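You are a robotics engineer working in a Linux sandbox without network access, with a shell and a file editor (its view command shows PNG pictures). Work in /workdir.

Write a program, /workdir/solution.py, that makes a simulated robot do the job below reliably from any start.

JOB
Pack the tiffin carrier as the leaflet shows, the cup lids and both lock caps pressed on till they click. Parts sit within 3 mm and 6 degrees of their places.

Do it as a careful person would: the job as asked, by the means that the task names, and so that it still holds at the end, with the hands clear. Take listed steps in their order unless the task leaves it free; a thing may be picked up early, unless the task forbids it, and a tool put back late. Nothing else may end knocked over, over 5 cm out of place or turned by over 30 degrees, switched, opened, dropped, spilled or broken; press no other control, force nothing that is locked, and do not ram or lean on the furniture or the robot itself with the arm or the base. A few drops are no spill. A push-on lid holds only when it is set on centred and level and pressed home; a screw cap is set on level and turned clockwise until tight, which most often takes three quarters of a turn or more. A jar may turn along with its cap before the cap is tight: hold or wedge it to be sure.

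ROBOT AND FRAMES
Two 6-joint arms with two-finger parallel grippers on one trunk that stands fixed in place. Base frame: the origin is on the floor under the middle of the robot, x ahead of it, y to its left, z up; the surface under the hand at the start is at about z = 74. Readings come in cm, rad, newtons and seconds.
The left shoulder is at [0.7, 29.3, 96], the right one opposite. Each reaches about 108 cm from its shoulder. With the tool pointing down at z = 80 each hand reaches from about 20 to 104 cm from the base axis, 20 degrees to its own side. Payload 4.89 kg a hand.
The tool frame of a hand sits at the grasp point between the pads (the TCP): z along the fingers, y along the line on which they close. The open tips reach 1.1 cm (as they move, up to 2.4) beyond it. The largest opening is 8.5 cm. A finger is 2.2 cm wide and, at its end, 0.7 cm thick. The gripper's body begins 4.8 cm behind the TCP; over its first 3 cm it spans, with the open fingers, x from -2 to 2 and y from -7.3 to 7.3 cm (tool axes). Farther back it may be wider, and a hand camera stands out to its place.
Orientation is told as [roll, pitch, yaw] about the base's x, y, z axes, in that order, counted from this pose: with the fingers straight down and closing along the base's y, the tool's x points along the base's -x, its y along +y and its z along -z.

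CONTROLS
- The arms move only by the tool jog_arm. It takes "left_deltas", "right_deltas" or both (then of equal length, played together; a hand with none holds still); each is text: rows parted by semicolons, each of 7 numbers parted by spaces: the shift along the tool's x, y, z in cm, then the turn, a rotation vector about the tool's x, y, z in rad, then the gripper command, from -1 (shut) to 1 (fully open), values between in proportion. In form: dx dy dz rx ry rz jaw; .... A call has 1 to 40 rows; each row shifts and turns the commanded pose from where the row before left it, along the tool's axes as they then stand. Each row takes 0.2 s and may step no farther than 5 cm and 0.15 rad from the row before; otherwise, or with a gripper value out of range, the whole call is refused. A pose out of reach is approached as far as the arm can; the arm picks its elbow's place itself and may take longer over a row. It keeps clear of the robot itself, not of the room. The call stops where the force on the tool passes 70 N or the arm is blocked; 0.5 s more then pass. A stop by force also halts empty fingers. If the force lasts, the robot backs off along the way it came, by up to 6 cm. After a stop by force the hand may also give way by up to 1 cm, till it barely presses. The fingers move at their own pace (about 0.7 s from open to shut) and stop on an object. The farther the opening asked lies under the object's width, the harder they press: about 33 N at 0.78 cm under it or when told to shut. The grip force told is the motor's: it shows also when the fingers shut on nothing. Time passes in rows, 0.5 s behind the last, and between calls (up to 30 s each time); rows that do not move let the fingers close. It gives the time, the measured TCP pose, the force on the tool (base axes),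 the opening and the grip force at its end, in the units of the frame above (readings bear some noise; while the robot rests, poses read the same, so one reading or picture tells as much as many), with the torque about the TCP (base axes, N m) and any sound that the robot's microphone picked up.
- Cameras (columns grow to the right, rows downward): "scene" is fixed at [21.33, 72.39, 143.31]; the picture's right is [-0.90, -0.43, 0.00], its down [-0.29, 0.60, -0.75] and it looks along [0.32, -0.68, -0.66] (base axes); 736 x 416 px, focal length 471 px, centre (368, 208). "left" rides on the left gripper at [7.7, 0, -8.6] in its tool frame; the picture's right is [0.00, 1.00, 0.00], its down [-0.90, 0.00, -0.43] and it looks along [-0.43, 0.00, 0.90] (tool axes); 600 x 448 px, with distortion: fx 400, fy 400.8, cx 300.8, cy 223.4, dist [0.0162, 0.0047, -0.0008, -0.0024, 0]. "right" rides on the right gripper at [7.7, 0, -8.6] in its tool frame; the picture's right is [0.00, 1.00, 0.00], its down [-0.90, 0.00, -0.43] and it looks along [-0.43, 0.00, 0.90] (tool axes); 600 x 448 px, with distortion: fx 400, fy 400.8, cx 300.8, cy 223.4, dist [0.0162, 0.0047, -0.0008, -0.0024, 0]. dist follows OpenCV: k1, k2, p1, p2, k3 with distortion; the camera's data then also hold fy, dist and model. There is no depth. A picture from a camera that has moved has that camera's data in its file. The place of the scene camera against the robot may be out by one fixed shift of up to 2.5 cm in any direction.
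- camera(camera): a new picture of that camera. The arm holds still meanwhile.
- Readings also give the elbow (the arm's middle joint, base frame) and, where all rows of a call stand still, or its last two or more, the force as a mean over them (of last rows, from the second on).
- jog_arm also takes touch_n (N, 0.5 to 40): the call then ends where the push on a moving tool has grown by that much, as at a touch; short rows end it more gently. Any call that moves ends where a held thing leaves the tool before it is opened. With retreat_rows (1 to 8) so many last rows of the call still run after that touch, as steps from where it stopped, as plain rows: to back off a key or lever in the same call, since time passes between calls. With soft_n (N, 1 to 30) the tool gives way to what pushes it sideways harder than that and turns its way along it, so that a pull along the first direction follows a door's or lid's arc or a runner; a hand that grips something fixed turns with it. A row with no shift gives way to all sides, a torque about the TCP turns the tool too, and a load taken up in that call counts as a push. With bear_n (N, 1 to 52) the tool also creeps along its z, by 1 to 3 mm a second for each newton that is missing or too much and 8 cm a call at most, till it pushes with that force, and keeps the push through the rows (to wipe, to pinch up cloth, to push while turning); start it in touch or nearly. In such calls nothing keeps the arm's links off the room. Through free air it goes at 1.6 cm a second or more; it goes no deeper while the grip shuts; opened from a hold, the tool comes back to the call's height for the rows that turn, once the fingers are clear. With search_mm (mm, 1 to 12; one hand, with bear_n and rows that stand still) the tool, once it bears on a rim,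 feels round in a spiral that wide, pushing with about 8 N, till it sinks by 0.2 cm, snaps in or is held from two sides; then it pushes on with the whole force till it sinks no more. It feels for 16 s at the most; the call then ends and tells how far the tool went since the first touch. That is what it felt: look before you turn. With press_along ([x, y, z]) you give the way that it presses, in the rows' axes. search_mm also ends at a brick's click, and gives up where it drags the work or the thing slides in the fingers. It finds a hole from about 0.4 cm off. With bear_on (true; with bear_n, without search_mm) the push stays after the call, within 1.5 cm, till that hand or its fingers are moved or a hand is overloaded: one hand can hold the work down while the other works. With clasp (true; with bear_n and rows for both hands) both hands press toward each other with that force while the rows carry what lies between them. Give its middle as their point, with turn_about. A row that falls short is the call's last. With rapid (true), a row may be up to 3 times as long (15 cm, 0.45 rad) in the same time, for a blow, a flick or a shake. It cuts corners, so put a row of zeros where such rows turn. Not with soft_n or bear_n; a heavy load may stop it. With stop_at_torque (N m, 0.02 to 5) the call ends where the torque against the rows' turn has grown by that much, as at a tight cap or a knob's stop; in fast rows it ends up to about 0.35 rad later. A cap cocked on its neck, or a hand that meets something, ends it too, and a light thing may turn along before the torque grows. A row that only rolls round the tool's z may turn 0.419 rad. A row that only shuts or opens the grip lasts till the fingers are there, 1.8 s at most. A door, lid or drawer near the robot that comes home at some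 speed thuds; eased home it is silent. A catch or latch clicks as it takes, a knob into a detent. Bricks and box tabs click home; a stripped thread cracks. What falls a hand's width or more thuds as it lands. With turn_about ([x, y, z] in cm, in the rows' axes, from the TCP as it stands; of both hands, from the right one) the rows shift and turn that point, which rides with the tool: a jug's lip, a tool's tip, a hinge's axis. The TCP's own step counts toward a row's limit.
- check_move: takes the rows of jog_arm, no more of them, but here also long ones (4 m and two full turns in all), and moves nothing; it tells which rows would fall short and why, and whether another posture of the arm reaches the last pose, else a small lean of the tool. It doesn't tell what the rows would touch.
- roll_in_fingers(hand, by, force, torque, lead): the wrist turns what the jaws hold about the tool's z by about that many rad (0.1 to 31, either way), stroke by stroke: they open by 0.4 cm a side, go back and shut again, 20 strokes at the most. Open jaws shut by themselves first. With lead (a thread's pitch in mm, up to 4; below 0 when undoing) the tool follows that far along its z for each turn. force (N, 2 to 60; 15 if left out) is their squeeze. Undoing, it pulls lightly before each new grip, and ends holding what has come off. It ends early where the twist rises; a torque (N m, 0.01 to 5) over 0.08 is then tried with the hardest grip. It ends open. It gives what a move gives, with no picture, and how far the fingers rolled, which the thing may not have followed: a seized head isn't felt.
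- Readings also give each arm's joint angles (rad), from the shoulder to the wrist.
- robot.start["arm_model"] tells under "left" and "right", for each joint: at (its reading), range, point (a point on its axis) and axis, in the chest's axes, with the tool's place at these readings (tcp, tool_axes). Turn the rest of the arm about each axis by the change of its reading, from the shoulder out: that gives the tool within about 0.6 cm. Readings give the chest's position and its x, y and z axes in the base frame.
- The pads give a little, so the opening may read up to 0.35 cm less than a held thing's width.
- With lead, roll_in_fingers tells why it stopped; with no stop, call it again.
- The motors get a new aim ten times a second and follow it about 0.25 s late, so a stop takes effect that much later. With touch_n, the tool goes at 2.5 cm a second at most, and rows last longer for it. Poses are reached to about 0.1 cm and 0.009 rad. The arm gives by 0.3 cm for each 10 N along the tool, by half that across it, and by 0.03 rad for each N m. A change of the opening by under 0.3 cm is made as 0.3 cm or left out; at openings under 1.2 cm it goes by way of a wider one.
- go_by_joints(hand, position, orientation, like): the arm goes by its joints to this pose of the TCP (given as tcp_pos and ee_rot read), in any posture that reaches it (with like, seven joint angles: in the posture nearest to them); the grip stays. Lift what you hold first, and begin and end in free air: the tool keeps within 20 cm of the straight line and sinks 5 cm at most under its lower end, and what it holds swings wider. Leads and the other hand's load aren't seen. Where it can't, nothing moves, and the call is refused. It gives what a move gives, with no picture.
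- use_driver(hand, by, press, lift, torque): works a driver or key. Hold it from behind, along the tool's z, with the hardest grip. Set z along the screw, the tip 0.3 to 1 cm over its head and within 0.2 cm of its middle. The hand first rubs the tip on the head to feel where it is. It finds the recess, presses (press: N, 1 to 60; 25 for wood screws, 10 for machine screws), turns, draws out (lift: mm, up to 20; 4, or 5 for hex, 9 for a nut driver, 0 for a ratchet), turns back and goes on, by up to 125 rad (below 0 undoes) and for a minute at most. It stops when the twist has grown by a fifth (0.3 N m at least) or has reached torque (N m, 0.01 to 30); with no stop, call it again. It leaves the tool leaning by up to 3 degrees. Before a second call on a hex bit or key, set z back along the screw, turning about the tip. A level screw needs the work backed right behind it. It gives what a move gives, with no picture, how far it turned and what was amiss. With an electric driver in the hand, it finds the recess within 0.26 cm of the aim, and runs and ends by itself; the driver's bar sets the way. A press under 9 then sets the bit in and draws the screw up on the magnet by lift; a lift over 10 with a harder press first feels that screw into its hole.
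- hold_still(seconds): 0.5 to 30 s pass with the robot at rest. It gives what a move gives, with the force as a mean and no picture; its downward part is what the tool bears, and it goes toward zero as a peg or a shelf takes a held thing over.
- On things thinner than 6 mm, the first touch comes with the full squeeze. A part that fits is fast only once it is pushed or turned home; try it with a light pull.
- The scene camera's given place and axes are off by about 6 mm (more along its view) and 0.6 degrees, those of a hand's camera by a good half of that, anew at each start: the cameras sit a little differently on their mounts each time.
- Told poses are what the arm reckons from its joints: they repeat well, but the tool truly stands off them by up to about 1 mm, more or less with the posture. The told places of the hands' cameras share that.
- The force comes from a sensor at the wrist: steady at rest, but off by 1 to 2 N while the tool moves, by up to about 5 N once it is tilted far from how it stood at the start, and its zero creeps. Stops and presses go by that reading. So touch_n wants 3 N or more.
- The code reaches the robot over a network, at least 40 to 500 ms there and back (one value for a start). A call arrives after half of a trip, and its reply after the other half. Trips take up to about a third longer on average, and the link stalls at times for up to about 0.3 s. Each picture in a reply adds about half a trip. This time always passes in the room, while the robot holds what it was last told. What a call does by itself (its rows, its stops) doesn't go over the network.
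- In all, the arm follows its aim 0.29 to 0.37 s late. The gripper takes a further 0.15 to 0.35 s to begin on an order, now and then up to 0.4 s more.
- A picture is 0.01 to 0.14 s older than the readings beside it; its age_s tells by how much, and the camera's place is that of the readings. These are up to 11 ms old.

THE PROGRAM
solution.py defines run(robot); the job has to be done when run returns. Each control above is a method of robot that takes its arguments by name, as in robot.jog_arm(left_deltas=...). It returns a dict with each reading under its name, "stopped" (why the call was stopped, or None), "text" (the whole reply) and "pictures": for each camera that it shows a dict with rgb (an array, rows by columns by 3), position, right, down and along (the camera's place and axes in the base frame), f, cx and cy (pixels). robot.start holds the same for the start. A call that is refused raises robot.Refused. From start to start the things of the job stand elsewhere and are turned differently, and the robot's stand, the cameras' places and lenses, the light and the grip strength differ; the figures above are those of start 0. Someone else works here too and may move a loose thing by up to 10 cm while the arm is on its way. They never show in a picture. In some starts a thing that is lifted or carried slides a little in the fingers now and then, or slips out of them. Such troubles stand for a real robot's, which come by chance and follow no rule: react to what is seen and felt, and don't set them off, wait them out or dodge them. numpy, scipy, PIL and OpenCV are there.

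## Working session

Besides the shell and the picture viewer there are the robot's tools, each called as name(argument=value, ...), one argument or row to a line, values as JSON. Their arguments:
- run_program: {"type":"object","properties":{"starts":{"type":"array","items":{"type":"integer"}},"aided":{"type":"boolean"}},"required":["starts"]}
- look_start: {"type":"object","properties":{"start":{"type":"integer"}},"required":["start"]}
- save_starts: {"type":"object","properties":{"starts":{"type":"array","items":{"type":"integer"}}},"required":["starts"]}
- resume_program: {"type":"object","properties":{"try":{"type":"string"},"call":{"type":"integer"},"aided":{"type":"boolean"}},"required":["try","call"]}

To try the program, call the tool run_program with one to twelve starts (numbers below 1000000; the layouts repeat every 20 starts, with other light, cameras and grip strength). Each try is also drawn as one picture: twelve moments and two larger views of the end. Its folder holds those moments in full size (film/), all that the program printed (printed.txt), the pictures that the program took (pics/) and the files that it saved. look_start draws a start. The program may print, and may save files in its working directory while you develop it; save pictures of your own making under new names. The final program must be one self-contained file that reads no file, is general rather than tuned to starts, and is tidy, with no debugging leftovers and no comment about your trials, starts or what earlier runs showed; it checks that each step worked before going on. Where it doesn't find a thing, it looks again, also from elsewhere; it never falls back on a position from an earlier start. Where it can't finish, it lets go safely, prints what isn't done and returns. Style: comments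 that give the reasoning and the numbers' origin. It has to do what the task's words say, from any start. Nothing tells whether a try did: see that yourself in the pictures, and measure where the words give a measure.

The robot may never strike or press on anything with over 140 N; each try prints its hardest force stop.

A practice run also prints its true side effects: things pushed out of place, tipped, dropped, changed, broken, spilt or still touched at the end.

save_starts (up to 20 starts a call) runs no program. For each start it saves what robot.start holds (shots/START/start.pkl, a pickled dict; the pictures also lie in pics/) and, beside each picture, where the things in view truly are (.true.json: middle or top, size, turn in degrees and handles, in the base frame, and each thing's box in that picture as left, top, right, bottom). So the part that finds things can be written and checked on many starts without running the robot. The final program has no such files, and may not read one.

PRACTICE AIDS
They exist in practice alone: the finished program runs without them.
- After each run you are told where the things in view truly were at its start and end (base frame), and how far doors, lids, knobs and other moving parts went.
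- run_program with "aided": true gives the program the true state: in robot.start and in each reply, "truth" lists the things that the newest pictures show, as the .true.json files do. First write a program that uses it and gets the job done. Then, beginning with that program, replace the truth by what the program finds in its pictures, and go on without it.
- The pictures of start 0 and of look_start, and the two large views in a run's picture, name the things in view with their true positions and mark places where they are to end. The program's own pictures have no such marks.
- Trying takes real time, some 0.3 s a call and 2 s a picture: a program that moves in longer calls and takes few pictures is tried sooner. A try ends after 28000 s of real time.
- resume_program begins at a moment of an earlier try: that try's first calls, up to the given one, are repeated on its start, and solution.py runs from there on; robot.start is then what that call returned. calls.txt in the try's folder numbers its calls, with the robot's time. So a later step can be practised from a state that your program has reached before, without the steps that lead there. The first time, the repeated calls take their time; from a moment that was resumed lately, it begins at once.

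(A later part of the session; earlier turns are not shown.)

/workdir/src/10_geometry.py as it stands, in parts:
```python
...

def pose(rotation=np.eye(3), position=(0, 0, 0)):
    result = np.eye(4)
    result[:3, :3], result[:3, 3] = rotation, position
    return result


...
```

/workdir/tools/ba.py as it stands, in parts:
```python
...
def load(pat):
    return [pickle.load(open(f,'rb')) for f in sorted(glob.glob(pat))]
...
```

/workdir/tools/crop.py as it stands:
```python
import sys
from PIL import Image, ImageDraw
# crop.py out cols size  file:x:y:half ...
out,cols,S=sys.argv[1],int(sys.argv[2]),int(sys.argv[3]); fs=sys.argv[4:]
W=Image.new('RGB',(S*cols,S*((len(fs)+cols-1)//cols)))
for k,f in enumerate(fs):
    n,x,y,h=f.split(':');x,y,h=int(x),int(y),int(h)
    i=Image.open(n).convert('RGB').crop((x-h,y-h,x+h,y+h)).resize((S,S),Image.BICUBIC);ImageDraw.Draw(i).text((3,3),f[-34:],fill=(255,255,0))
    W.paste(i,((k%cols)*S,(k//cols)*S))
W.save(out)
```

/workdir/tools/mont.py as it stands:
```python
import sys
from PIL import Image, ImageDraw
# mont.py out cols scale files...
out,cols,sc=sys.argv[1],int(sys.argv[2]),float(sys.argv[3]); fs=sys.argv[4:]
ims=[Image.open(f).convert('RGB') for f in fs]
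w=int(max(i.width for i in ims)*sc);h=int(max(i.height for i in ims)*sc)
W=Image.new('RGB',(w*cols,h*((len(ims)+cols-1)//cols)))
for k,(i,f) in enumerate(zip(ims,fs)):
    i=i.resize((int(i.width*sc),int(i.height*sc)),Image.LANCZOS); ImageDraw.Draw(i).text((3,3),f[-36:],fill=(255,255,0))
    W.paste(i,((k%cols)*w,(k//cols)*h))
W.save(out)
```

run_program(
  starts=[5,8,9,11,13,16,17,19],
  aided=true,
)

```text
start 5: the program ran to its end; ended at 72 s after 40 calls; force stops 0; side effects: none; picture: runs/011_start5/film.png
truly, at the start (base frame, cm): tiffin frame middle [70.0, 3.5, 84.4], turned -89.0 degrees; green tiffin tier middle [78.1, 45.7, 77.6], turned -85.0 degrees; cream tiffin tier middle [73.6, 22.1, 77.6], turned 1.0 degrees; pink tiffin tier middle [74.5, -14.9, 77.6], turned 1.0 degrees; dhal cup middle [48.2, 43.5, 76.3], turned -5.0 degrees; dhal cup middle [51.7, 21.1, 76.5], turned 141.0 degrees; roti parcel middle [48.8, 11.2, 76.3], turned 83.0 degrees; roti parcel middle [60.9, 23.1, 76.6], turned -92.0 degrees; vadai fritter middle [53.1, -14.1, 76.1], turned -162.0 degrees; vadai fritter middle [50.9, -28.8, 76.1], turned 103.0 degrees; vadai fritter middle [61.1, -12.7, 76.1], turned -89.0 degrees; vadai fritter middle [61.4, -25.0, 76.1], turned -73.0 degrees; tiffin cover middle [75.9, -32.2, 76.6], turned -89.0 degrees; tiffin handle middle [55.0, 3.1, 78.8], turned -89.0 degrees; orange cup lid middle [65.5, 34.6, 75.8], turned 93.0 degrees; orange cup lid middle [49.8, 31.6, 75.8], turned -168.0 degrees
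truly, at the end (base frame, cm): tiffin frame middle [70.0, 3.5, 84.4], turned -89.0 degrees; green tiffin tier middle [78.1, 45.7, 77.6], turned -85.0 degrees; cream tiffin tier middle [73.6, 22.1, 77.6], turned 1.0 degrees; pink tiffin tier middle [74.5, -14.9, 77.6], turned 1.0 degrees; dhal cup middle [48.2, 43.5, 76.3], turned -5.0 degrees; dhal cup middle [51.7, 21.1, 76.5], turned 141.0 degrees; roti parcel middle [48.8, 11.2, 76.3], turned 83.0 degrees; roti parcel middle [60.9, 23.1, 76.6], turned -92.0 degrees; vadai fritter middle [53.1, -14.1, 76.1], turned -162.0 degrees; vadai fritter middle [50.9, -28.8, 76.1], turned 103.0 degrees; vadai fritter middle [61.1, -12.7, 76.1], turned -89.0 degrees; vadai fritter middle [61.4, -25.0, 76.1], turned -73.0 degrees; tiffin cover middle [75.9, -32.2, 76.6], turned -89.0 degrees; tiffin handle middle [55.0, 3.1, 78.8], turned -89.0 degrees; orange cup lid middle [65.5, 34.6, 75.8], turned 93.0 degrees; orange cup lid middle [49.8, 31.6, 75.8], turned -168.0 degrees
t 72.3 real 77 01:32:22

start 8: the program ran to its end; ended at 61 s after 40 calls; force stops 0; side effects: none; picture: runs/011_start8/film.png
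truly, at the start (base frame, cm): tiffin frame middle [79.5, -9.5, 84.4], turned -90.0 degrees; green tiffin tier middle [92.6, 25.9, 77.6], turned 179.0 degrees; cream tiffin tier middle [83.5, 9.0, 77.6], turned 0.0 degrees; pink tiffin tier middle [83.5, -28.0, 77.6], turned 0.0 degrees; dhal cup middle [81.1, 41.9, 75.5], turned -30.0 degrees; dhal cup middle [72.7, 28.2, 76.5], turned 63.0 degrees; roti parcel middle [64.4, 18.3, 76.6], turned -10.0 degrees; roti parcel middle [70.7, 9.0, 76.6], turned -90.0 degrees; vadai fritter middle [58.1, -46.0, 75.6], turned 179.0 degrees; vadai fritter middle [69.9, -40.4, 76.1], turned 149.0 degrees; vadai fritter middle [57.8, -13.3, 75.5], turned 38.0 degrees; vadai fritter middle [70.2, -33.0, 76.1], turned -90.0 degrees; tiffin cover middle [83.1, -46.1, 76.6], turned -162.0 degrees; tiffin handle middle [64.5, -9.5, 78.8], turned -90.0 degrees; orange cup lid middle [61.8, 36.7, 75.3], turned -171.0 degrees; orange cup lid middle [63.3, 26.9, 75.8], turned 180.0 degrees
truly, at the end (base frame, cm): tiffin frame middle [79.5, -9.5, 84.4], turned -90.0 degrees; green tiffin tier middle [92.6, 25.9, 77.6], turned 179.0 degrees; cream tiffin tier middle [83.5, 9.0, 77.6], turned 0.0 degrees; pink tiffin tier middle [83.5, -28.0, 77.6], turned 0.0 degrees; dhal cup middle [81.1, 41.9, 75.5], turned -30.0 degrees; dhal cup middle [72.7, 28.2, 76.5], turned 63.0 degrees; roti parcel middle [64.4, 18.3, 76.6], turned -10.0 degrees; roti parcel middle [70.7, 9.0, 76.6], turned -90.0 degrees; vadai fritter middle [58.1, -46.0, 75.6], turned 179.0 degrees; vadai fritter middle [69.9, -40.4, 76.1], turned 149.0 degrees; vadai fritter middle [57.8, -13.3, 75.5], turned 38.0 degrees; vadai fritter middle [70.2, -33.0, 76.1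], turned -90.0 degrees; tiffin cover middle [83.1, -46.1, 76.6], turned -162.0 degrees; tiffin handle middle [64.5, -9.5, 78.8], turned -90.0 degrees; orange cup lid middle [61.8, 36.7, 75.3], turned -171.0 degrees; orange cup lid middle [63.3, 26.9, 75.8], turned 180.0 degrees
t 60.8 real 65 01:32:11

start 9: the program ran to its end; ended at 62 s after 40 calls; force stops 0; side effects: none; picture: runs/011_start9/film.png
truly, at the start (base frame, cm): tiffin frame middle [75.8, 13.4, 84.4], turned 0.0 degrees; green tiffin tier middle [83.4, 51.1, 77.6], turned 116.0 degrees; cream tiffin tier middle [78.5, 29.0, 77.6], turned 0.0 degrees; pink tiffin tier middle [78.5, -8.0, 77.6], turned 0.0 degrees; dhal cup middle [65.5, 50.0, 76.5], turned -90.0 degrees; dhal cup middle [65.5, 41.5, 76.5], turned -90.0 degrees; roti parcel middle [53.4, 27.4, 76.4], turned 78.0 degrees; roti parcel middle [65.7, 29.0, 76.6], turned -90.0 degrees; vadai fritter middle [53.7, 7.9, 75.7], turned -17.0 degrees; vadai fritter middle [52.5, -29.5, 75.3], turned -133.0 degrees; vadai fritter middle [60.9, -27.6, 76.1], turned -108.0 degrees; vadai fritter middle [55.2, -11.6, 76.1], turned 166.0 degrees; tiffin cover middle [79.5, -25.3, 76.6], turned -90.0 degrees; tiffin handle middle [59.5, 10.5, 78.8], turned -90.0 degrees; orange cup lid middle [56.3, 53.8, 75.6], turned 9.0 degrees; orange cup lid middle [54.8, 43.5, 75.8], turned 155.0 degrees
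truly, at the end (base frame, cm): tiffin frame middle [75.8, 13.4, 84.4], turned 0.0 degrees; green tiffin tier middle [83.4, 51.1, 77.6], turned 116.0 degrees; cream tiffin tier middle [78.5, 29.0, 77.6], turned 0.0 degrees; pink tiffin tier middle [78.5, -8.0, 77.6], turned 0.0 degrees; dhal cup middle [65.5, 50.0, 76.5], turned -90.0 degrees; dhal cup middle [65.5, 41.5, 76.5], turned -90.0 degrees; roti parcel middle [53.4, 27.4, 76.4], turned 78.0 degrees; roti parcel middle [65.7, 29.0, 76.6], turned -90.0 degrees; vadai fritter middle [53.7, 7.9, 75.7], turned -17.0 degrees; vadai fritter middle [52.5, -29.5, 75.3], turned -133.0 degrees; vadai fritter middle [60.9, -27.6, 76.1], turned -108.0 degrees; vadai fritter middle [55.2, -11.6, 76.1], turned 166.0 degrees; tiffin cover middle [79.5, -25.3, 76.6], turned -90.0 degrees; tiffin handle middle [59.5, 10.5, 78.8], turned -90.0 degrees; orange cup lid middle [56.3, 53.8, 75.6], turned 9.0 degrees; orange cup lid middle [54.8, 43.5, 75.8], turned 155.0 degrees
t 61.5 real 72 01:32:36

start 11: the program ran to its end; ended at 68 s after 40 calls; force stops 0; side effects: none; picture: runs/011_start11/film.png
truly, at the start (base frame, cm): tiffin frame middle [69.7, -4.3, 84.4], turned -90.0 degrees; green tiffin tier middle [76.5, 35.3, 77.6], turned -104.0 degrees; cream tiffin tier middle [73.6, 14.2, 77.6], turned 0.0 degrees; pink tiffin tier middle [73.8, -22.8, 77.6], turned 0.0 degrees; dhal cup middle [61.2, 36.2, 76.5], turned 17.0 degrees; dhal cup middle [60.5, 26.7, 76.5], turned -90.0 degrees; roti parcel middle [50.6, 9.9, 76.6], turned -21.0 degrees; roti parcel middle [51.1, 20.1, 76.6], turned -45.0 degrees; vadai fritter middle [50.5, -23.1, 76.1], turned -77.0 degrees; vadai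 fritter middle [62.5, -37.1, 76.1], turned -115.0 degrees; vadai fritter middle [51.8, -37.5, 76.1], turned 135.0 degrees; vadai fritter middle [81.1, -11.7, 76.1], turned -156.0 degrees; tiffin cover middle [75.0, -40.0, 76.6], turned -90.0 degrees; tiffin handle middle [54.7, -4.4, 78.8], turned -90.0 degrees; orange cup lid middle [53.3, 38.2, 75.8], turned -80.0 degrees; orange cup lid middle [48.5, -1.9, 75.5], turned 87.0 degrees
truly, at the end (base frame, cm): tiffin frame middle [69.7, -4.3, 84.4], turned -90.0 degrees; green tiffin tier middle [76.5, 35.3, 77.6], turned -104.0 degrees; cream tiffin tier middle [73.6, 14.2, 77.6], turned 0.0 degrees; pink tiffin tier middle [73.8, -22.8, 77.6], turned 0.0 degrees; dhal cup middle [60.5, 26.7, 76.5], turned -90.0 degrees; roti parcel middle [50.6, 9.9, 76.6], turned -21.0 degrees; roti parcel middle [51.1, 20.1, 76.6], turned -45.0 degrees; vadai fritter middle [50.5, -23.1, 76.1], turned -77.0 degrees; vadai fritter middle [62.5, -37.1, 76.1], turned -115.0 degrees; vadai fritter middle [51.8, -37.5, 76.1], turned 135.0 degrees; vadai fritter middle [81.1, -11.7, 76.1], turned -156.0 degrees; tiffin cover middle [75.0, -40.0, 76.6], turned -90.0 degrees; tiffin handle middle [54.7, -4.4, 78.8], turned -90.0 degrees; orange cup lid middle [48.5, -1.9, 75.5], turned 87.0 degrees; brass lock cap middle [62.3, -19.1, 75.8], turned 170.0 degrees; brass lock cap middle [48.2, -14.0, 74.8], turned -135.0 degrees
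t 68.1 real 73 01:32:19

start 13: the program ran to its end; ended at 65 s after 40 calls; force stops 0; side effects: none; picture: runs/011_start13/film.png
truly, at the start (base frame, cm): tiffin frame middle [79.5, 5.5, 84.4], turned -90.0 degrees; green tiffin tier middle [83.5, 41.0, 77.6], turned 0.0 degrees; cream tiffin tier middle [83.5, 24.0, 77.6], turned 0.0 degrees; pink tiffin tier middle [83.5, -13.0, 77.6], turned 0.0 degrees; dhal cup middle [70.5, 45.0, 76.5], turned -90.0 degrees; dhal cup middle [71.8, 54.9, 75.5], turned 47.0 degrees; roti parcel middle [57.6, 26.2, 76.1], turned 92.0 degrees; roti parcel middle [70.7, 24.0, 76.6], turned -90.0 degrees; vadai fritter middle [70.1, -22.9, 76.1], turned -86.0 degrees; vadai fritter middle [70.0, -8.1, 76.1], turned 65.0 degrees; vadai fritter middle [58.7, 13.8, 75.7], turned -92.0 degrees; vadai fritter middle [62.0, -24.1, 76.1], turned -74.0 degrees; tiffin cover middle [84.5, -30.3, 76.6], turned -90.0 degrees; tiffin handle middle [64.5, 5.5, 78.8], turned -90.0 degrees; orange cup lid middle [63.2, 51.8, 75.3], turned 97.0 degrees; orange cup lid middle [63.4, 40.5, 75.8], turned 0.0 degrees
truly, at the end (base frame, cm): tiffin frame middle [79.5, 5.5, 84.4], turned -90.0 degrees; green tiffin tier middle [83.5, 41.0, 77.6], turned 0.0 degrees; cream tiffin tier middle [83.5, 24.0, 77.6], turned 0.0 degrees; pink tiffin tier middle [83.5, -13.0, 77.6], turned 0.0 degrees; dhal cup middle [70.5, 45.0, 76.5], turned -90.0 degrees; dhal cup middle [71.8, 54.9, 75.5], turned 47.0 degrees; roti parcel middle [57.6, 26.2, 76.1], turned 92.0 degrees; roti parcel middle [70.7, 24.0, 76.6], turned -90.0 degrees; vadai fritter middle [70.1, -22.9, 76.1], turned -86.0 degrees; vadai fritter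 middle [70.0, -8.1, 76.1], turned 65.0 degrees; vadai fritter middle [58.7, 13.8, 75.7], turned -92.0 degrees; vadai fritter middle [62.0, -24.1, 76.1], turned -74.0 degrees; tiffin cover middle [84.5, -30.3, 76.6], turned -90.0 degrees; tiffin handle middle [64.5, 5.5, 78.8], turned -90.0 degrees; orange cup lid middle [63.2, 51.8, 75.3], turned 97.0 degrees; orange cup lid middle [63.4, 40.5, 75.8], turned 0.0 degrees
t 64.7 real 75 01:32:37

start 16: the program ran to its end; ended at 66 s after 40 calls; force stops 0; side effects: none; picture: runs/011_start16/film.png
truly, at the start (base frame, cm): tiffin frame middle [84.5, 5.5, 84.4], turned -90.0 degrees; green tiffin tier middle [91.0, 50.5, 77.5], turned 56.0 degrees; cream tiffin tier middle [88.5, 24.0, 77.6], turned 0.0 degrees; pink tiffin tier middle [88.5, -13.0, 77.6], turned 0.0 degrees; dhal cup middle [75.3, 57.2, 75.5], turned 10.0 degrees; dhal cup middle [75.5, 36.5, 76.5], turned -90.0 degrees; roti parcel middle [66.8, 20.1, 76.6], turned 16.0 degrees; roti parcel middle [75.7, 24.0, 76.6], turned -90.0 degrees; vadai fritter middle [62.6, -4.6, 75.4], turned -99.0 degrees; vadai fritter middle [63.7, -24.6, 75.7], turned -88.0 degrees; vadai fritter middle [68.9, -12.5, 76.1], turned 25.0 degrees; vadai fritter middle [62.8, 9.6, 75.5], turned -10.0 degrees; tiffin cover middle [89.5, -30.3, 76.6], turned -90.0 degrees; tiffin handle middle [69.5, 5.5, 78.8], turned -90.0 degrees; orange cup lid middle [65.3, 55.0, 74.8], turned 72.0 degrees; orange cup lid middle [63.7, 38.2, 75.6], turned 167.0 degrees
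truly, at the end (base frame, cm): tiffin frame middle [84.5, 5.5, 84.4], turned -90.0 degrees; green tiffin tier middle [91.0, 50.5, 77.5], turned 56.0 degrees; cream tiffin tier middle [88.5, 24.0, 77.6], turned 0.0 degrees; pink tiffin tier middle [88.5, -13.0, 77.6], turned 0.0 degrees; dhal cup middle [75.3, 57.2, 75.5], turned 10.0 degrees; dhal cup middle [75.5, 36.5, 76.5], turned -90.0 degrees; roti parcel middle [66.8, 20.1, 76.6], turned 16.0 degrees; roti parcel middle [75.7, 24.0, 76.6], turned -90.0 degrees; vadai fritter middle [62.6, -4.6, 75.4], turned -99.0 degrees; vadai fritter middle [63.7, -24.6, 75.7], turned -88.0 degrees; vadai fritter middle [68.9, -12.5, 76.1], turned 25.0 degrees; vadai fritter middle [62.8, 9.6, 75.5], turned -10.0 degrees; tiffin cover middle [89.5, -30.3, 76.6], turned -90.0 degrees; tiffin handle middle [69.5, 5.5, 78.8], turned -90.0 degrees; orange cup lid middle [65.3, 55.0, 74.8], turned 72.0 degrees; orange cup lid middle [63.7, 38.2, 75.6], turned 167.0 degrees
t 65.4 real 77 01:32:40

start 17: the program ran to its end; ended at 66 s after 40 calls; force stops 0; side effects: none; picture: runs/011_start17/film.png
truly, at the start (base frame, cm): tiffin frame middle [80.8, 10.0, 84.4], turned -90.0 degrees; green tiffin tier middle [91.8, 51.3, 77.6], turned -80.0 degrees; cream tiffin tier middle [84.7, 28.5, 77.6], turned 0.0 degrees; pink tiffin tier middle [84.9, -8.5, 77.6], turned 0.0 degrees; dhal cup middle [71.7, 49.5, 76.5], turned -90.0 degrees; dhal cup middle [71.7, 41.0, 76.5], turned -90.0 degrees; roti parcel middle [64.7, 28.4, 76.6], turned -90.0 degrees; roti parcel middle [71.9, 28.5, 76.6], turned -90.0 degrees; vadai fritter middle [72.2, -6.0, 76.1], turned 7.0 degrees; vadai fritter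 middle [67.4, -16.5, 76.1], turned -18.0 degrees; vadai fritter middle [75.6, -26.9, 76.1], turned 4.0 degrees; vadai fritter middle [58.1, 1.5, 75.1], turned 38.0 degrees; tiffin cover middle [86.0, -25.8, 76.6], turned -90.0 degrees; tiffin handle middle [65.8, 9.9, 78.8], turned -90.0 degrees; orange cup lid middle [70.3, 63.1, 74.8], turned 180.0 degrees; orange cup lid middle [61.0, 37.9, 75.8], turned 109.0 degrees
truly, at the end (base frame, cm): tiffin frame middle [80.8, 10.0, 84.4], turned -90.0 degrees; green tiffin tier middle [91.8, 51.3, 77.6], turned -80.0 degrees; cream tiffin tier middle [84.7, 28.5, 77.6], turned 0.0 degrees; pink tiffin tier middle [84.9, -8.5, 77.6], turned 0.0 degrees; dhal cup middle [71.7, 49.5, 76.5], turned -90.0 degrees; dhal cup middle [71.7, 41.0, 76.5], turned -90.0 degrees; roti parcel middle [64.7, 28.4, 76.6], turned -90.0 degrees; roti parcel middle [71.9, 28.5, 76.6], turned -90.0 degrees; vadai fritter middle [72.2, -6.0, 76.1], turned 7.0 degrees; vadai fritter middle [67.4, -16.5, 76.1], turned -18.0 degrees; vadai fritter middle [75.6, -26.9, 76.1], turned 4.0 degrees; vadai fritter middle [58.1, 1.5, 75.1], turned 38.0 degrees; tiffin cover middle [86.0, -25.8, 76.6], turned -90.0 degrees; tiffin handle middle [65.8, 9.9, 78.8], turned -90.0 degrees; orange cup lid middle [70.3, 63.1, 74.8], turned 180.0 degrees; orange cup lid middle [61.0, 37.9, 75.8], turned 109.0 degrees
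t 66.1 real 77 01:32:39

start 19: the program ran to its end; ended at 74 s after 40 calls; force stops 0; side effects: none; picture: runs/011_start19/film.png
truly, at the start (base frame, cm): tiffin frame middle [64.5, 10.5, 84.4], turned -90.0 degrees; green tiffin tier middle [74.3, 53.2, 77.6], turned -81.0 degrees; cream tiffin tier middle [75.5, 29.1, 77.6], turned 179.0 degrees; pink tiffin tier middle [68.5, -8.0, 77.6], turned 0.0 degrees; dhal cup middle [43.1, 22.9, 76.1], turned 155.0 degrees; dhal cup middle [61.3, 44.7, 76.5], turned 29.0 degrees; roti parcel middle [62.1, 56.6, 76.3], turned 84.0 degrees; roti parcel middle [57.9, 24.4, 76.6], turned -2.0 degrees; vadai fritter middle [46.7, -21.2, 76.1], turned -122.0 degrees; vadai fritter middle [50.5, -2.9, 76.1], turned 158.0 degrees; vadai fritter middle [43.4, 14.5, 75.7], turned 72.0 degrees; vadai fritter middle [57.2, -25.1, 76.1], turned -1.0 degrees; tiffin cover middle [69.5, -25.3, 76.6], turned -90.0 degrees; tiffin handle middle [49.5, 10.5, 78.8], turned -90.0 degrees; orange cup lid middle [46.2, 54.4, 75.5], turned -21.0 degrees; orange cup lid middle [57.2, 36.5, 75.8], turned 100.0 degrees
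truly, at the end (base frame, cm): tiffin frame middle [64.5, 10.5, 84.4], turned -90.0 degrees; green tiffin tier middle [74.3, 53.2, 77.6], turned -81.0 degrees; cream tiffin tier middle [75.5, 29.1, 77.6], turned 179.0 degrees; pink tiffin tier middle [68.5, -8.0, 77.6], turned 0.0 degrees; dhal cup middle [43.1, 22.9, 76.1], turned 155.0 degrees; dhal cup middle [61.3, 44.7, 76.5], turned 29.0 degrees; roti parcel middle [62.1, 56.6, 76.3], turned 84.0 degrees; roti parcel middle [57.9, 24.4, 76.6], turned -2.0 degrees; vadai fritter middle [46.7, -21.2, 76.1], turned -122.0 degrees; vadai fritter middle [50.5, -2.9, 76.1], turned 158.0 degrees; vadai fritter middle [43.4, 14.5, 75.7], turned 72.0 degrees; vadai fritter middle [57.2, -25.1, 76.1], turned -1.0 degrees; tiffin cover middle [69.5, -25.3, 76.6], turned -90.0 degrees; tiffin handle middle [49.5, 10.5, 78.8], turned -90.0 degrees; orange cup lid middle [46.2, 54.4, 75.5], turned -21.0 degrees; orange cup lid middle [57.2, 36.5, 75.8], turned 100.0 degrees
t 74.2 real 80 01:32:25
```

```bash
cd /workdir; python tools/mont.py out/m1.png 4 0.75 $(ls runs/010_start2/pics/*_{left,right}.png | grep -v 000_)
```

```text
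(no output)
```

View /workdir/out/m1.png

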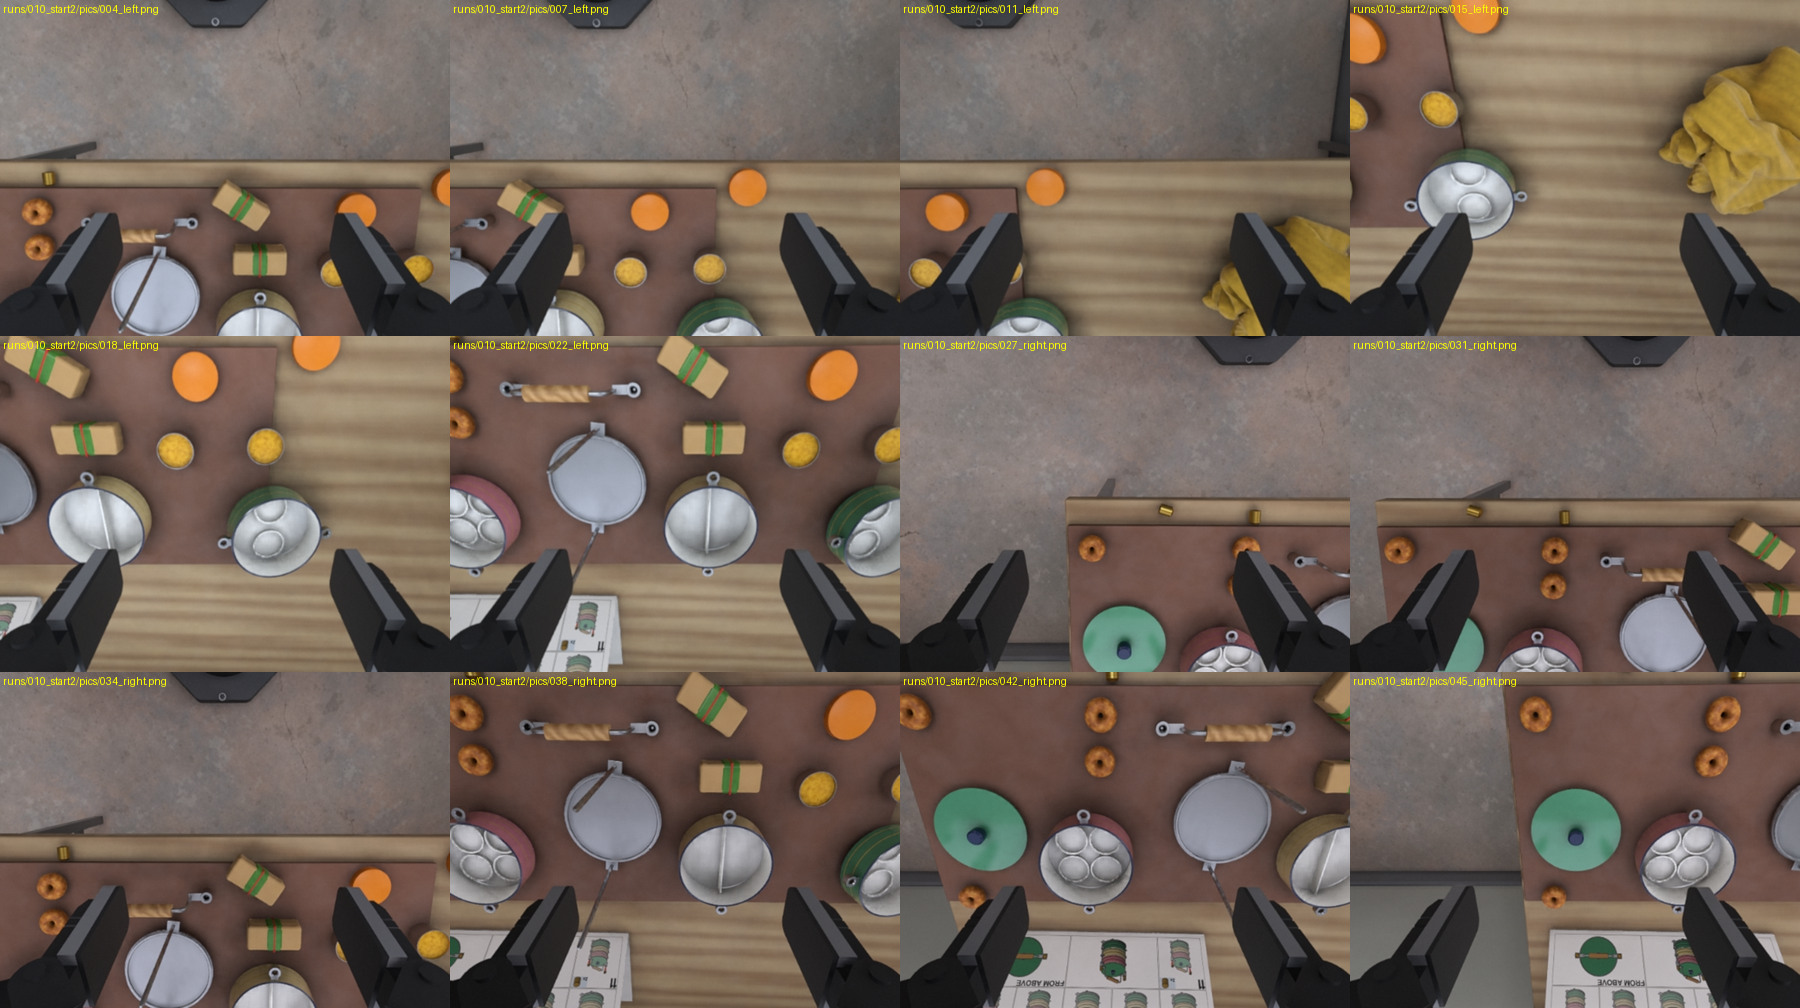

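```bash
cd /workdir; cat > tools/mosaic.py <<'EOF'
import sys,glob,pickle,numpy as np,cv2
def proj(p,P):
    c=(P-p['position'])@np.c_[p['right'],p['down'],p['along']];x=c[...,0]/c[...,2];y=c[...,1]/c[...,2];r=x*x+y*y;k=p['dist'];g=1+k[0]*r+k[1]*r*r
    return p['f']*x*g+p['cx'],p['fy']*y*g+p['cy']
ims=[]
for f in sorted(glob.glob('runs/01[01]_start*/survey.pkl'),key=lambda s:int(s.split('start')[1].split('/')[0])):
    S=4.4;Y,X=np.meshgrid(80-np.arange(int(145*S))/S,112-np.arange(int(76*S))/S);P=np.stack([X,Y,X*0+75],-1)
    best=np.full(X.shape,1e9);im=np.zeros(X.shape+(3,),np.uint8)
    for d in pickle.load(open(f,'rb')):
        p=d['picture'];u,v=proj(p,P);c=np.hypot(X-p['position'][0]-5,Y-p['position'][1])
        c[(u<1)|(u>598)|(v<1)|(v>446)|((v>275)&(abs(u-300)>125))]=1e9
        m=c<best;best[m]=c[m];im[m]=cv2.remap(p['rgb'],u.astype('f'),v.astype('f'),cv2.INTER_LINEAR)[m][:,::-1]
    cv2.putText(im,f.split('/')[1],(5,15),0,.5,(0,255,255));ims.append(im)
cv2.imwrite('out/m1.png',np.vstack([np.hstack(ims[i:i+3]) for i in range(0,12,3)]))
EOF
python tools/mosaic.py
```

```text
(no output)
```

View /workdir/out/m1.png

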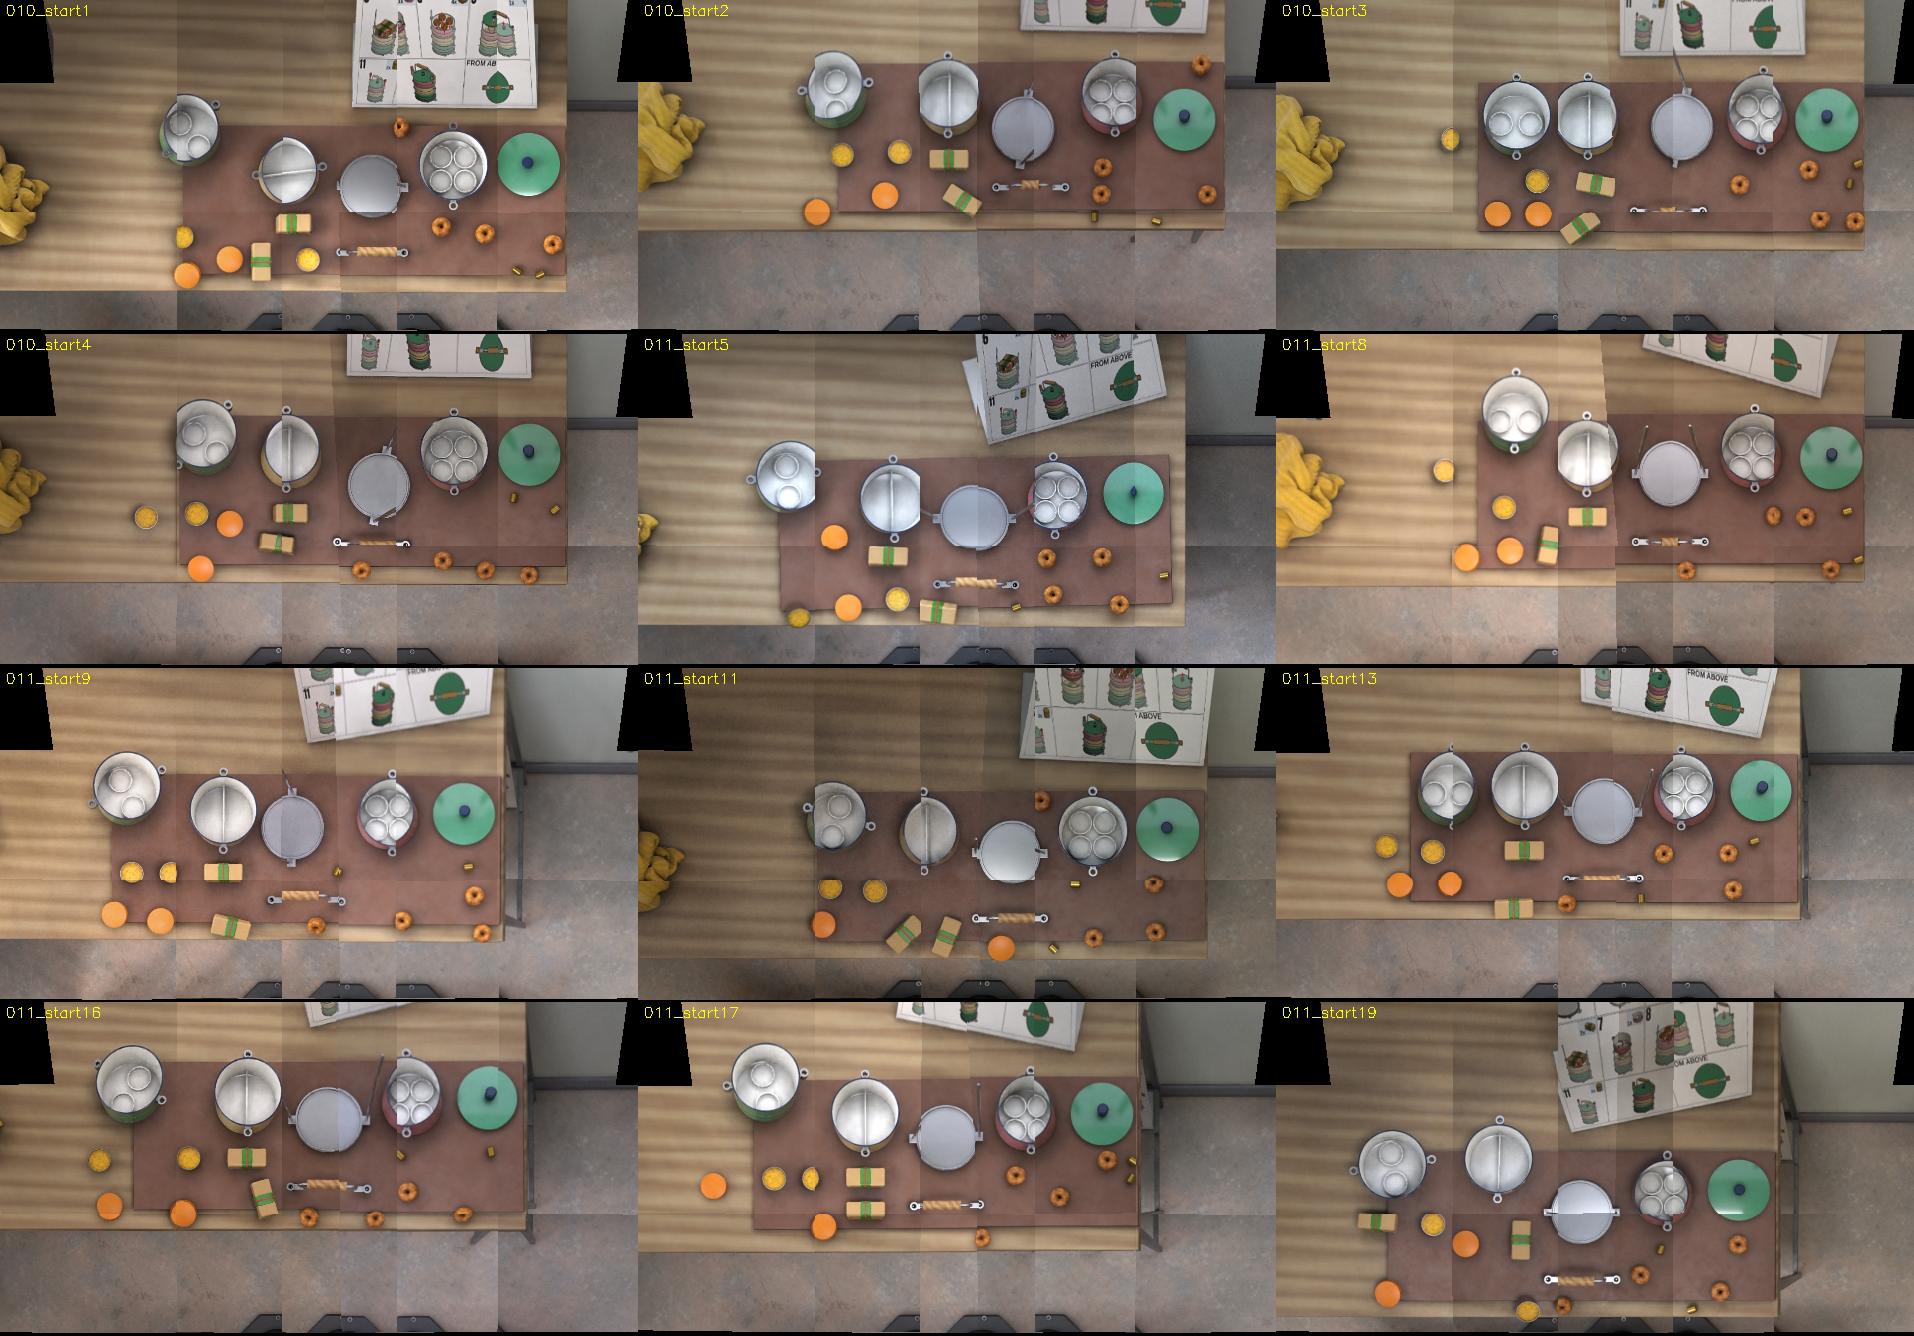

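```bash
cd /workdir; cat > tools/colstat.py <<'EOF'
import sys,glob,pickle,json,numpy as np,cv2
np.set_printoptions(suppress=True,precision=2,linewidth=200)
def proj(p,P):
    c=(P-p['position'])@np.c_[p['right'],p['down'],p['along']];x=c[...,0]/c[...,2];y=c[...,1]/c[...,2];r=x*x+y*y;k=p['dist'];g=1+k[0]*r+k[1]*r*r
    return p['f']*x*g+p['cx'],p['fy']*y*g+p['cy']
from collections import defaultdict
D=defaultdict(list);tr={}
def disc(r0,r1,n=60):
    a=np.random.rand(n)*6.283;r=np.sqrt(r0**2+np.random.rand(n)*(r1**2-r0**2));return np.c_[r*np.cos(a),r*np.sin(a),0*a]
for f in sorted(glob.glob('runs/01[01]_start*/survey.pkl')):
    s=int(f.split('start')[1].split('/')[0]);things={}
    data=pickle.load(open(f,'rb'))
    for d in data:
        for t in d['reply']['truth']: things[(t['name'],tuple(t['centre']))]=t
    tr[s]=list(things.values());h=[t for t in tr[s] if 'handle' in t['name']][0]['centre']
    for d in data:
        p=d['picture']
        def add(k,P):
            u,v=proj(p,P)
            if ((u<1)|(u>598)|(v<1)|(v>446)|((v>275)&(abs(u-300)>120))).any(): return
            c=cv2.remap(p['rgb'],u.astype('f')[None],v.astype('f')[None],cv2.INTER_LINEAR)[0].astype(float)+4
            D[k].append(np.median(np.c_[np.log(c[:,0]/c[:,1]),np.log(c[:,1]/c[:,2]),c.max(1)],0))
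        for t in tr[s]:
            c=np.array(t['centre']);n=t['name'];a=np.radians(t['yaw']);ax=np.array([np.cos(a),np.sin(a),0])
            if 'lid' in n: add('lid',c+disc(0,2)+[0,0,.7])
            elif 'cup' in n: add('dhal',c+disc(0,1.5)+[0,0,1.2])
            if 'vadai' in n: add('vadai',c+disc(.8,1.5)+[0,0,.5])
            if 'cap' in n: add('cap',c+disc(0,.4))
            if 'cover' in n: add('cover',c+disc(3,6)-[0,0,.7])
            if 'roti' in n: add('paper',c+disc(0,.8)+ax*2.7+[0,0,1.6]);add('band',c+disc(0,.1)+ax*.65+[0,0,1.6])
            if 'frame' in n: add('frame',c+disc(0,5)-[0,0,8.2])
            if ' tier' in n: add('inside',c+disc(0,4)+[0,0,2.5])
            if 'handle' in n: add('bar',c+disc(0,.3)+[0,0,3]);add('board',c+disc(0,1)+[5,-5,-3.8]);add('table',c+disc(0,1)+[33,25,-4.8]);add('floor',c+disc(0,3)+[-20,0,-4])
pickle.dump(tr,open('out/truth_survey.pkl','wb'))
for k,v in D.items():
    v=np.array(v);print(f'{k:7}',len(v),'rg',np.percentile(v[:,0],[1,10,50,90,99]),'gb',np.percentile(v[:,1],[1,10,50,90,99]),'max',np.percentile(v[:,2],[1,50,99]).round())
print({s:(len(t),sum('cap' in x['name'] for x in t)) for s,t in tr.items()})
EOF
python tools/colstat.py
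```

```text
frame   49 rg [-0.07 -0.05 -0.01  0.02  0.04] gb [-0.13 -0.09 -0.06 -0.03 -0.02] max [126. 180. 238.]
dhal    73 rg [0.17 0.22 0.27 0.3  0.31] gb [0.63 0.8  1.02 1.14 1.17] max [166. 216. 258.]
paper   100 rg [0.15 0.16 0.21 0.23 0.24] gb [0.26 0.32 0.35 0.37 0.38] max [157. 200. 255.]
band    105 rg [-0.5  -0.48 -0.41  0.12  0.39] gb [0.31 0.39 0.6  0.69 0.75] max [107. 142. 223.]
vadai   161 rg [0.39 0.42 0.45 0.48 0.52] gb [0.48 0.53 0.59 0.68 0.76] max [125. 176. 228.]
bar     52 rg [0.17 0.2  0.24 0.29 0.31] gb [0.27 0.29 0.33 0.39 0.43] max [146. 196. 254.]
board   58 rg [0.22 0.24 0.28 0.31 0.32] gb [0.06 0.08 0.11 0.14 0.15] max [ 95. 124. 157.]
lid     66 rg [0.32 0.37 0.5  0.54 0.56] gb [0.58 0.61 0.78 0.91 0.96] max [194. 238. 259.]
table   37 rg [0.01 0.11 0.17 0.19 0.21] gb [0.03 0.14 0.21 0.24 0.25] max [100. 150. 179.]
inside  92 rg [-0.05 -0.04  0.01  0.03  0.05] gb [-0.06 -0.05  0.    0.03  0.04] max [135. 176. 221.]
cover   29 rg [-0.61 -0.55 -0.42 -0.36 -0.27] gb [0.1  0.12 0.17 0.22 0.24] max [119. 154. 193.]
floor   23 rg [0.04 0.05 0.08 0.12 0.14] gb [-0.    0.03  0.05  0.07  0.09] max [125. 148. 162.]
{1: (16, 0), 2: (16, 0), 3: (16, 0), 4: (16, 0), 11: (16, 0), 13: (16, 0), 16: (16, 0), 17: (16, 0), 19: (16, 0), 5: (16, 0), 8: (16, 0), 9: (16, 0)}
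```

```bash
cd /workdir; python tools/crop.py out/m1.png 4 450 runs/003_start0/cap1_a.png:307:240:50 runs/003_start0/cap1_a.png:40:155:55 runs/003_start0/cap1_b.png:288:238:50 runs/003_start0/cap1_c.png:300:230:55 runs/009_start0/cap_in.png:298:312:60 runs/009_start0/cap_over.png:298:280:80 runs/003_start0/roti.png:305:210:125 runs/009_start0/roti_in0.png:300:270:180 runs/003_start0/vadai_b.png:300:224:120 runs/008_start0/vad_in3.png:300:300:110 runs/003_start0/handle_b.png:300:224:224 runs/003_start0/rodtip.png:300:224:120
```

```text
(no output)
```

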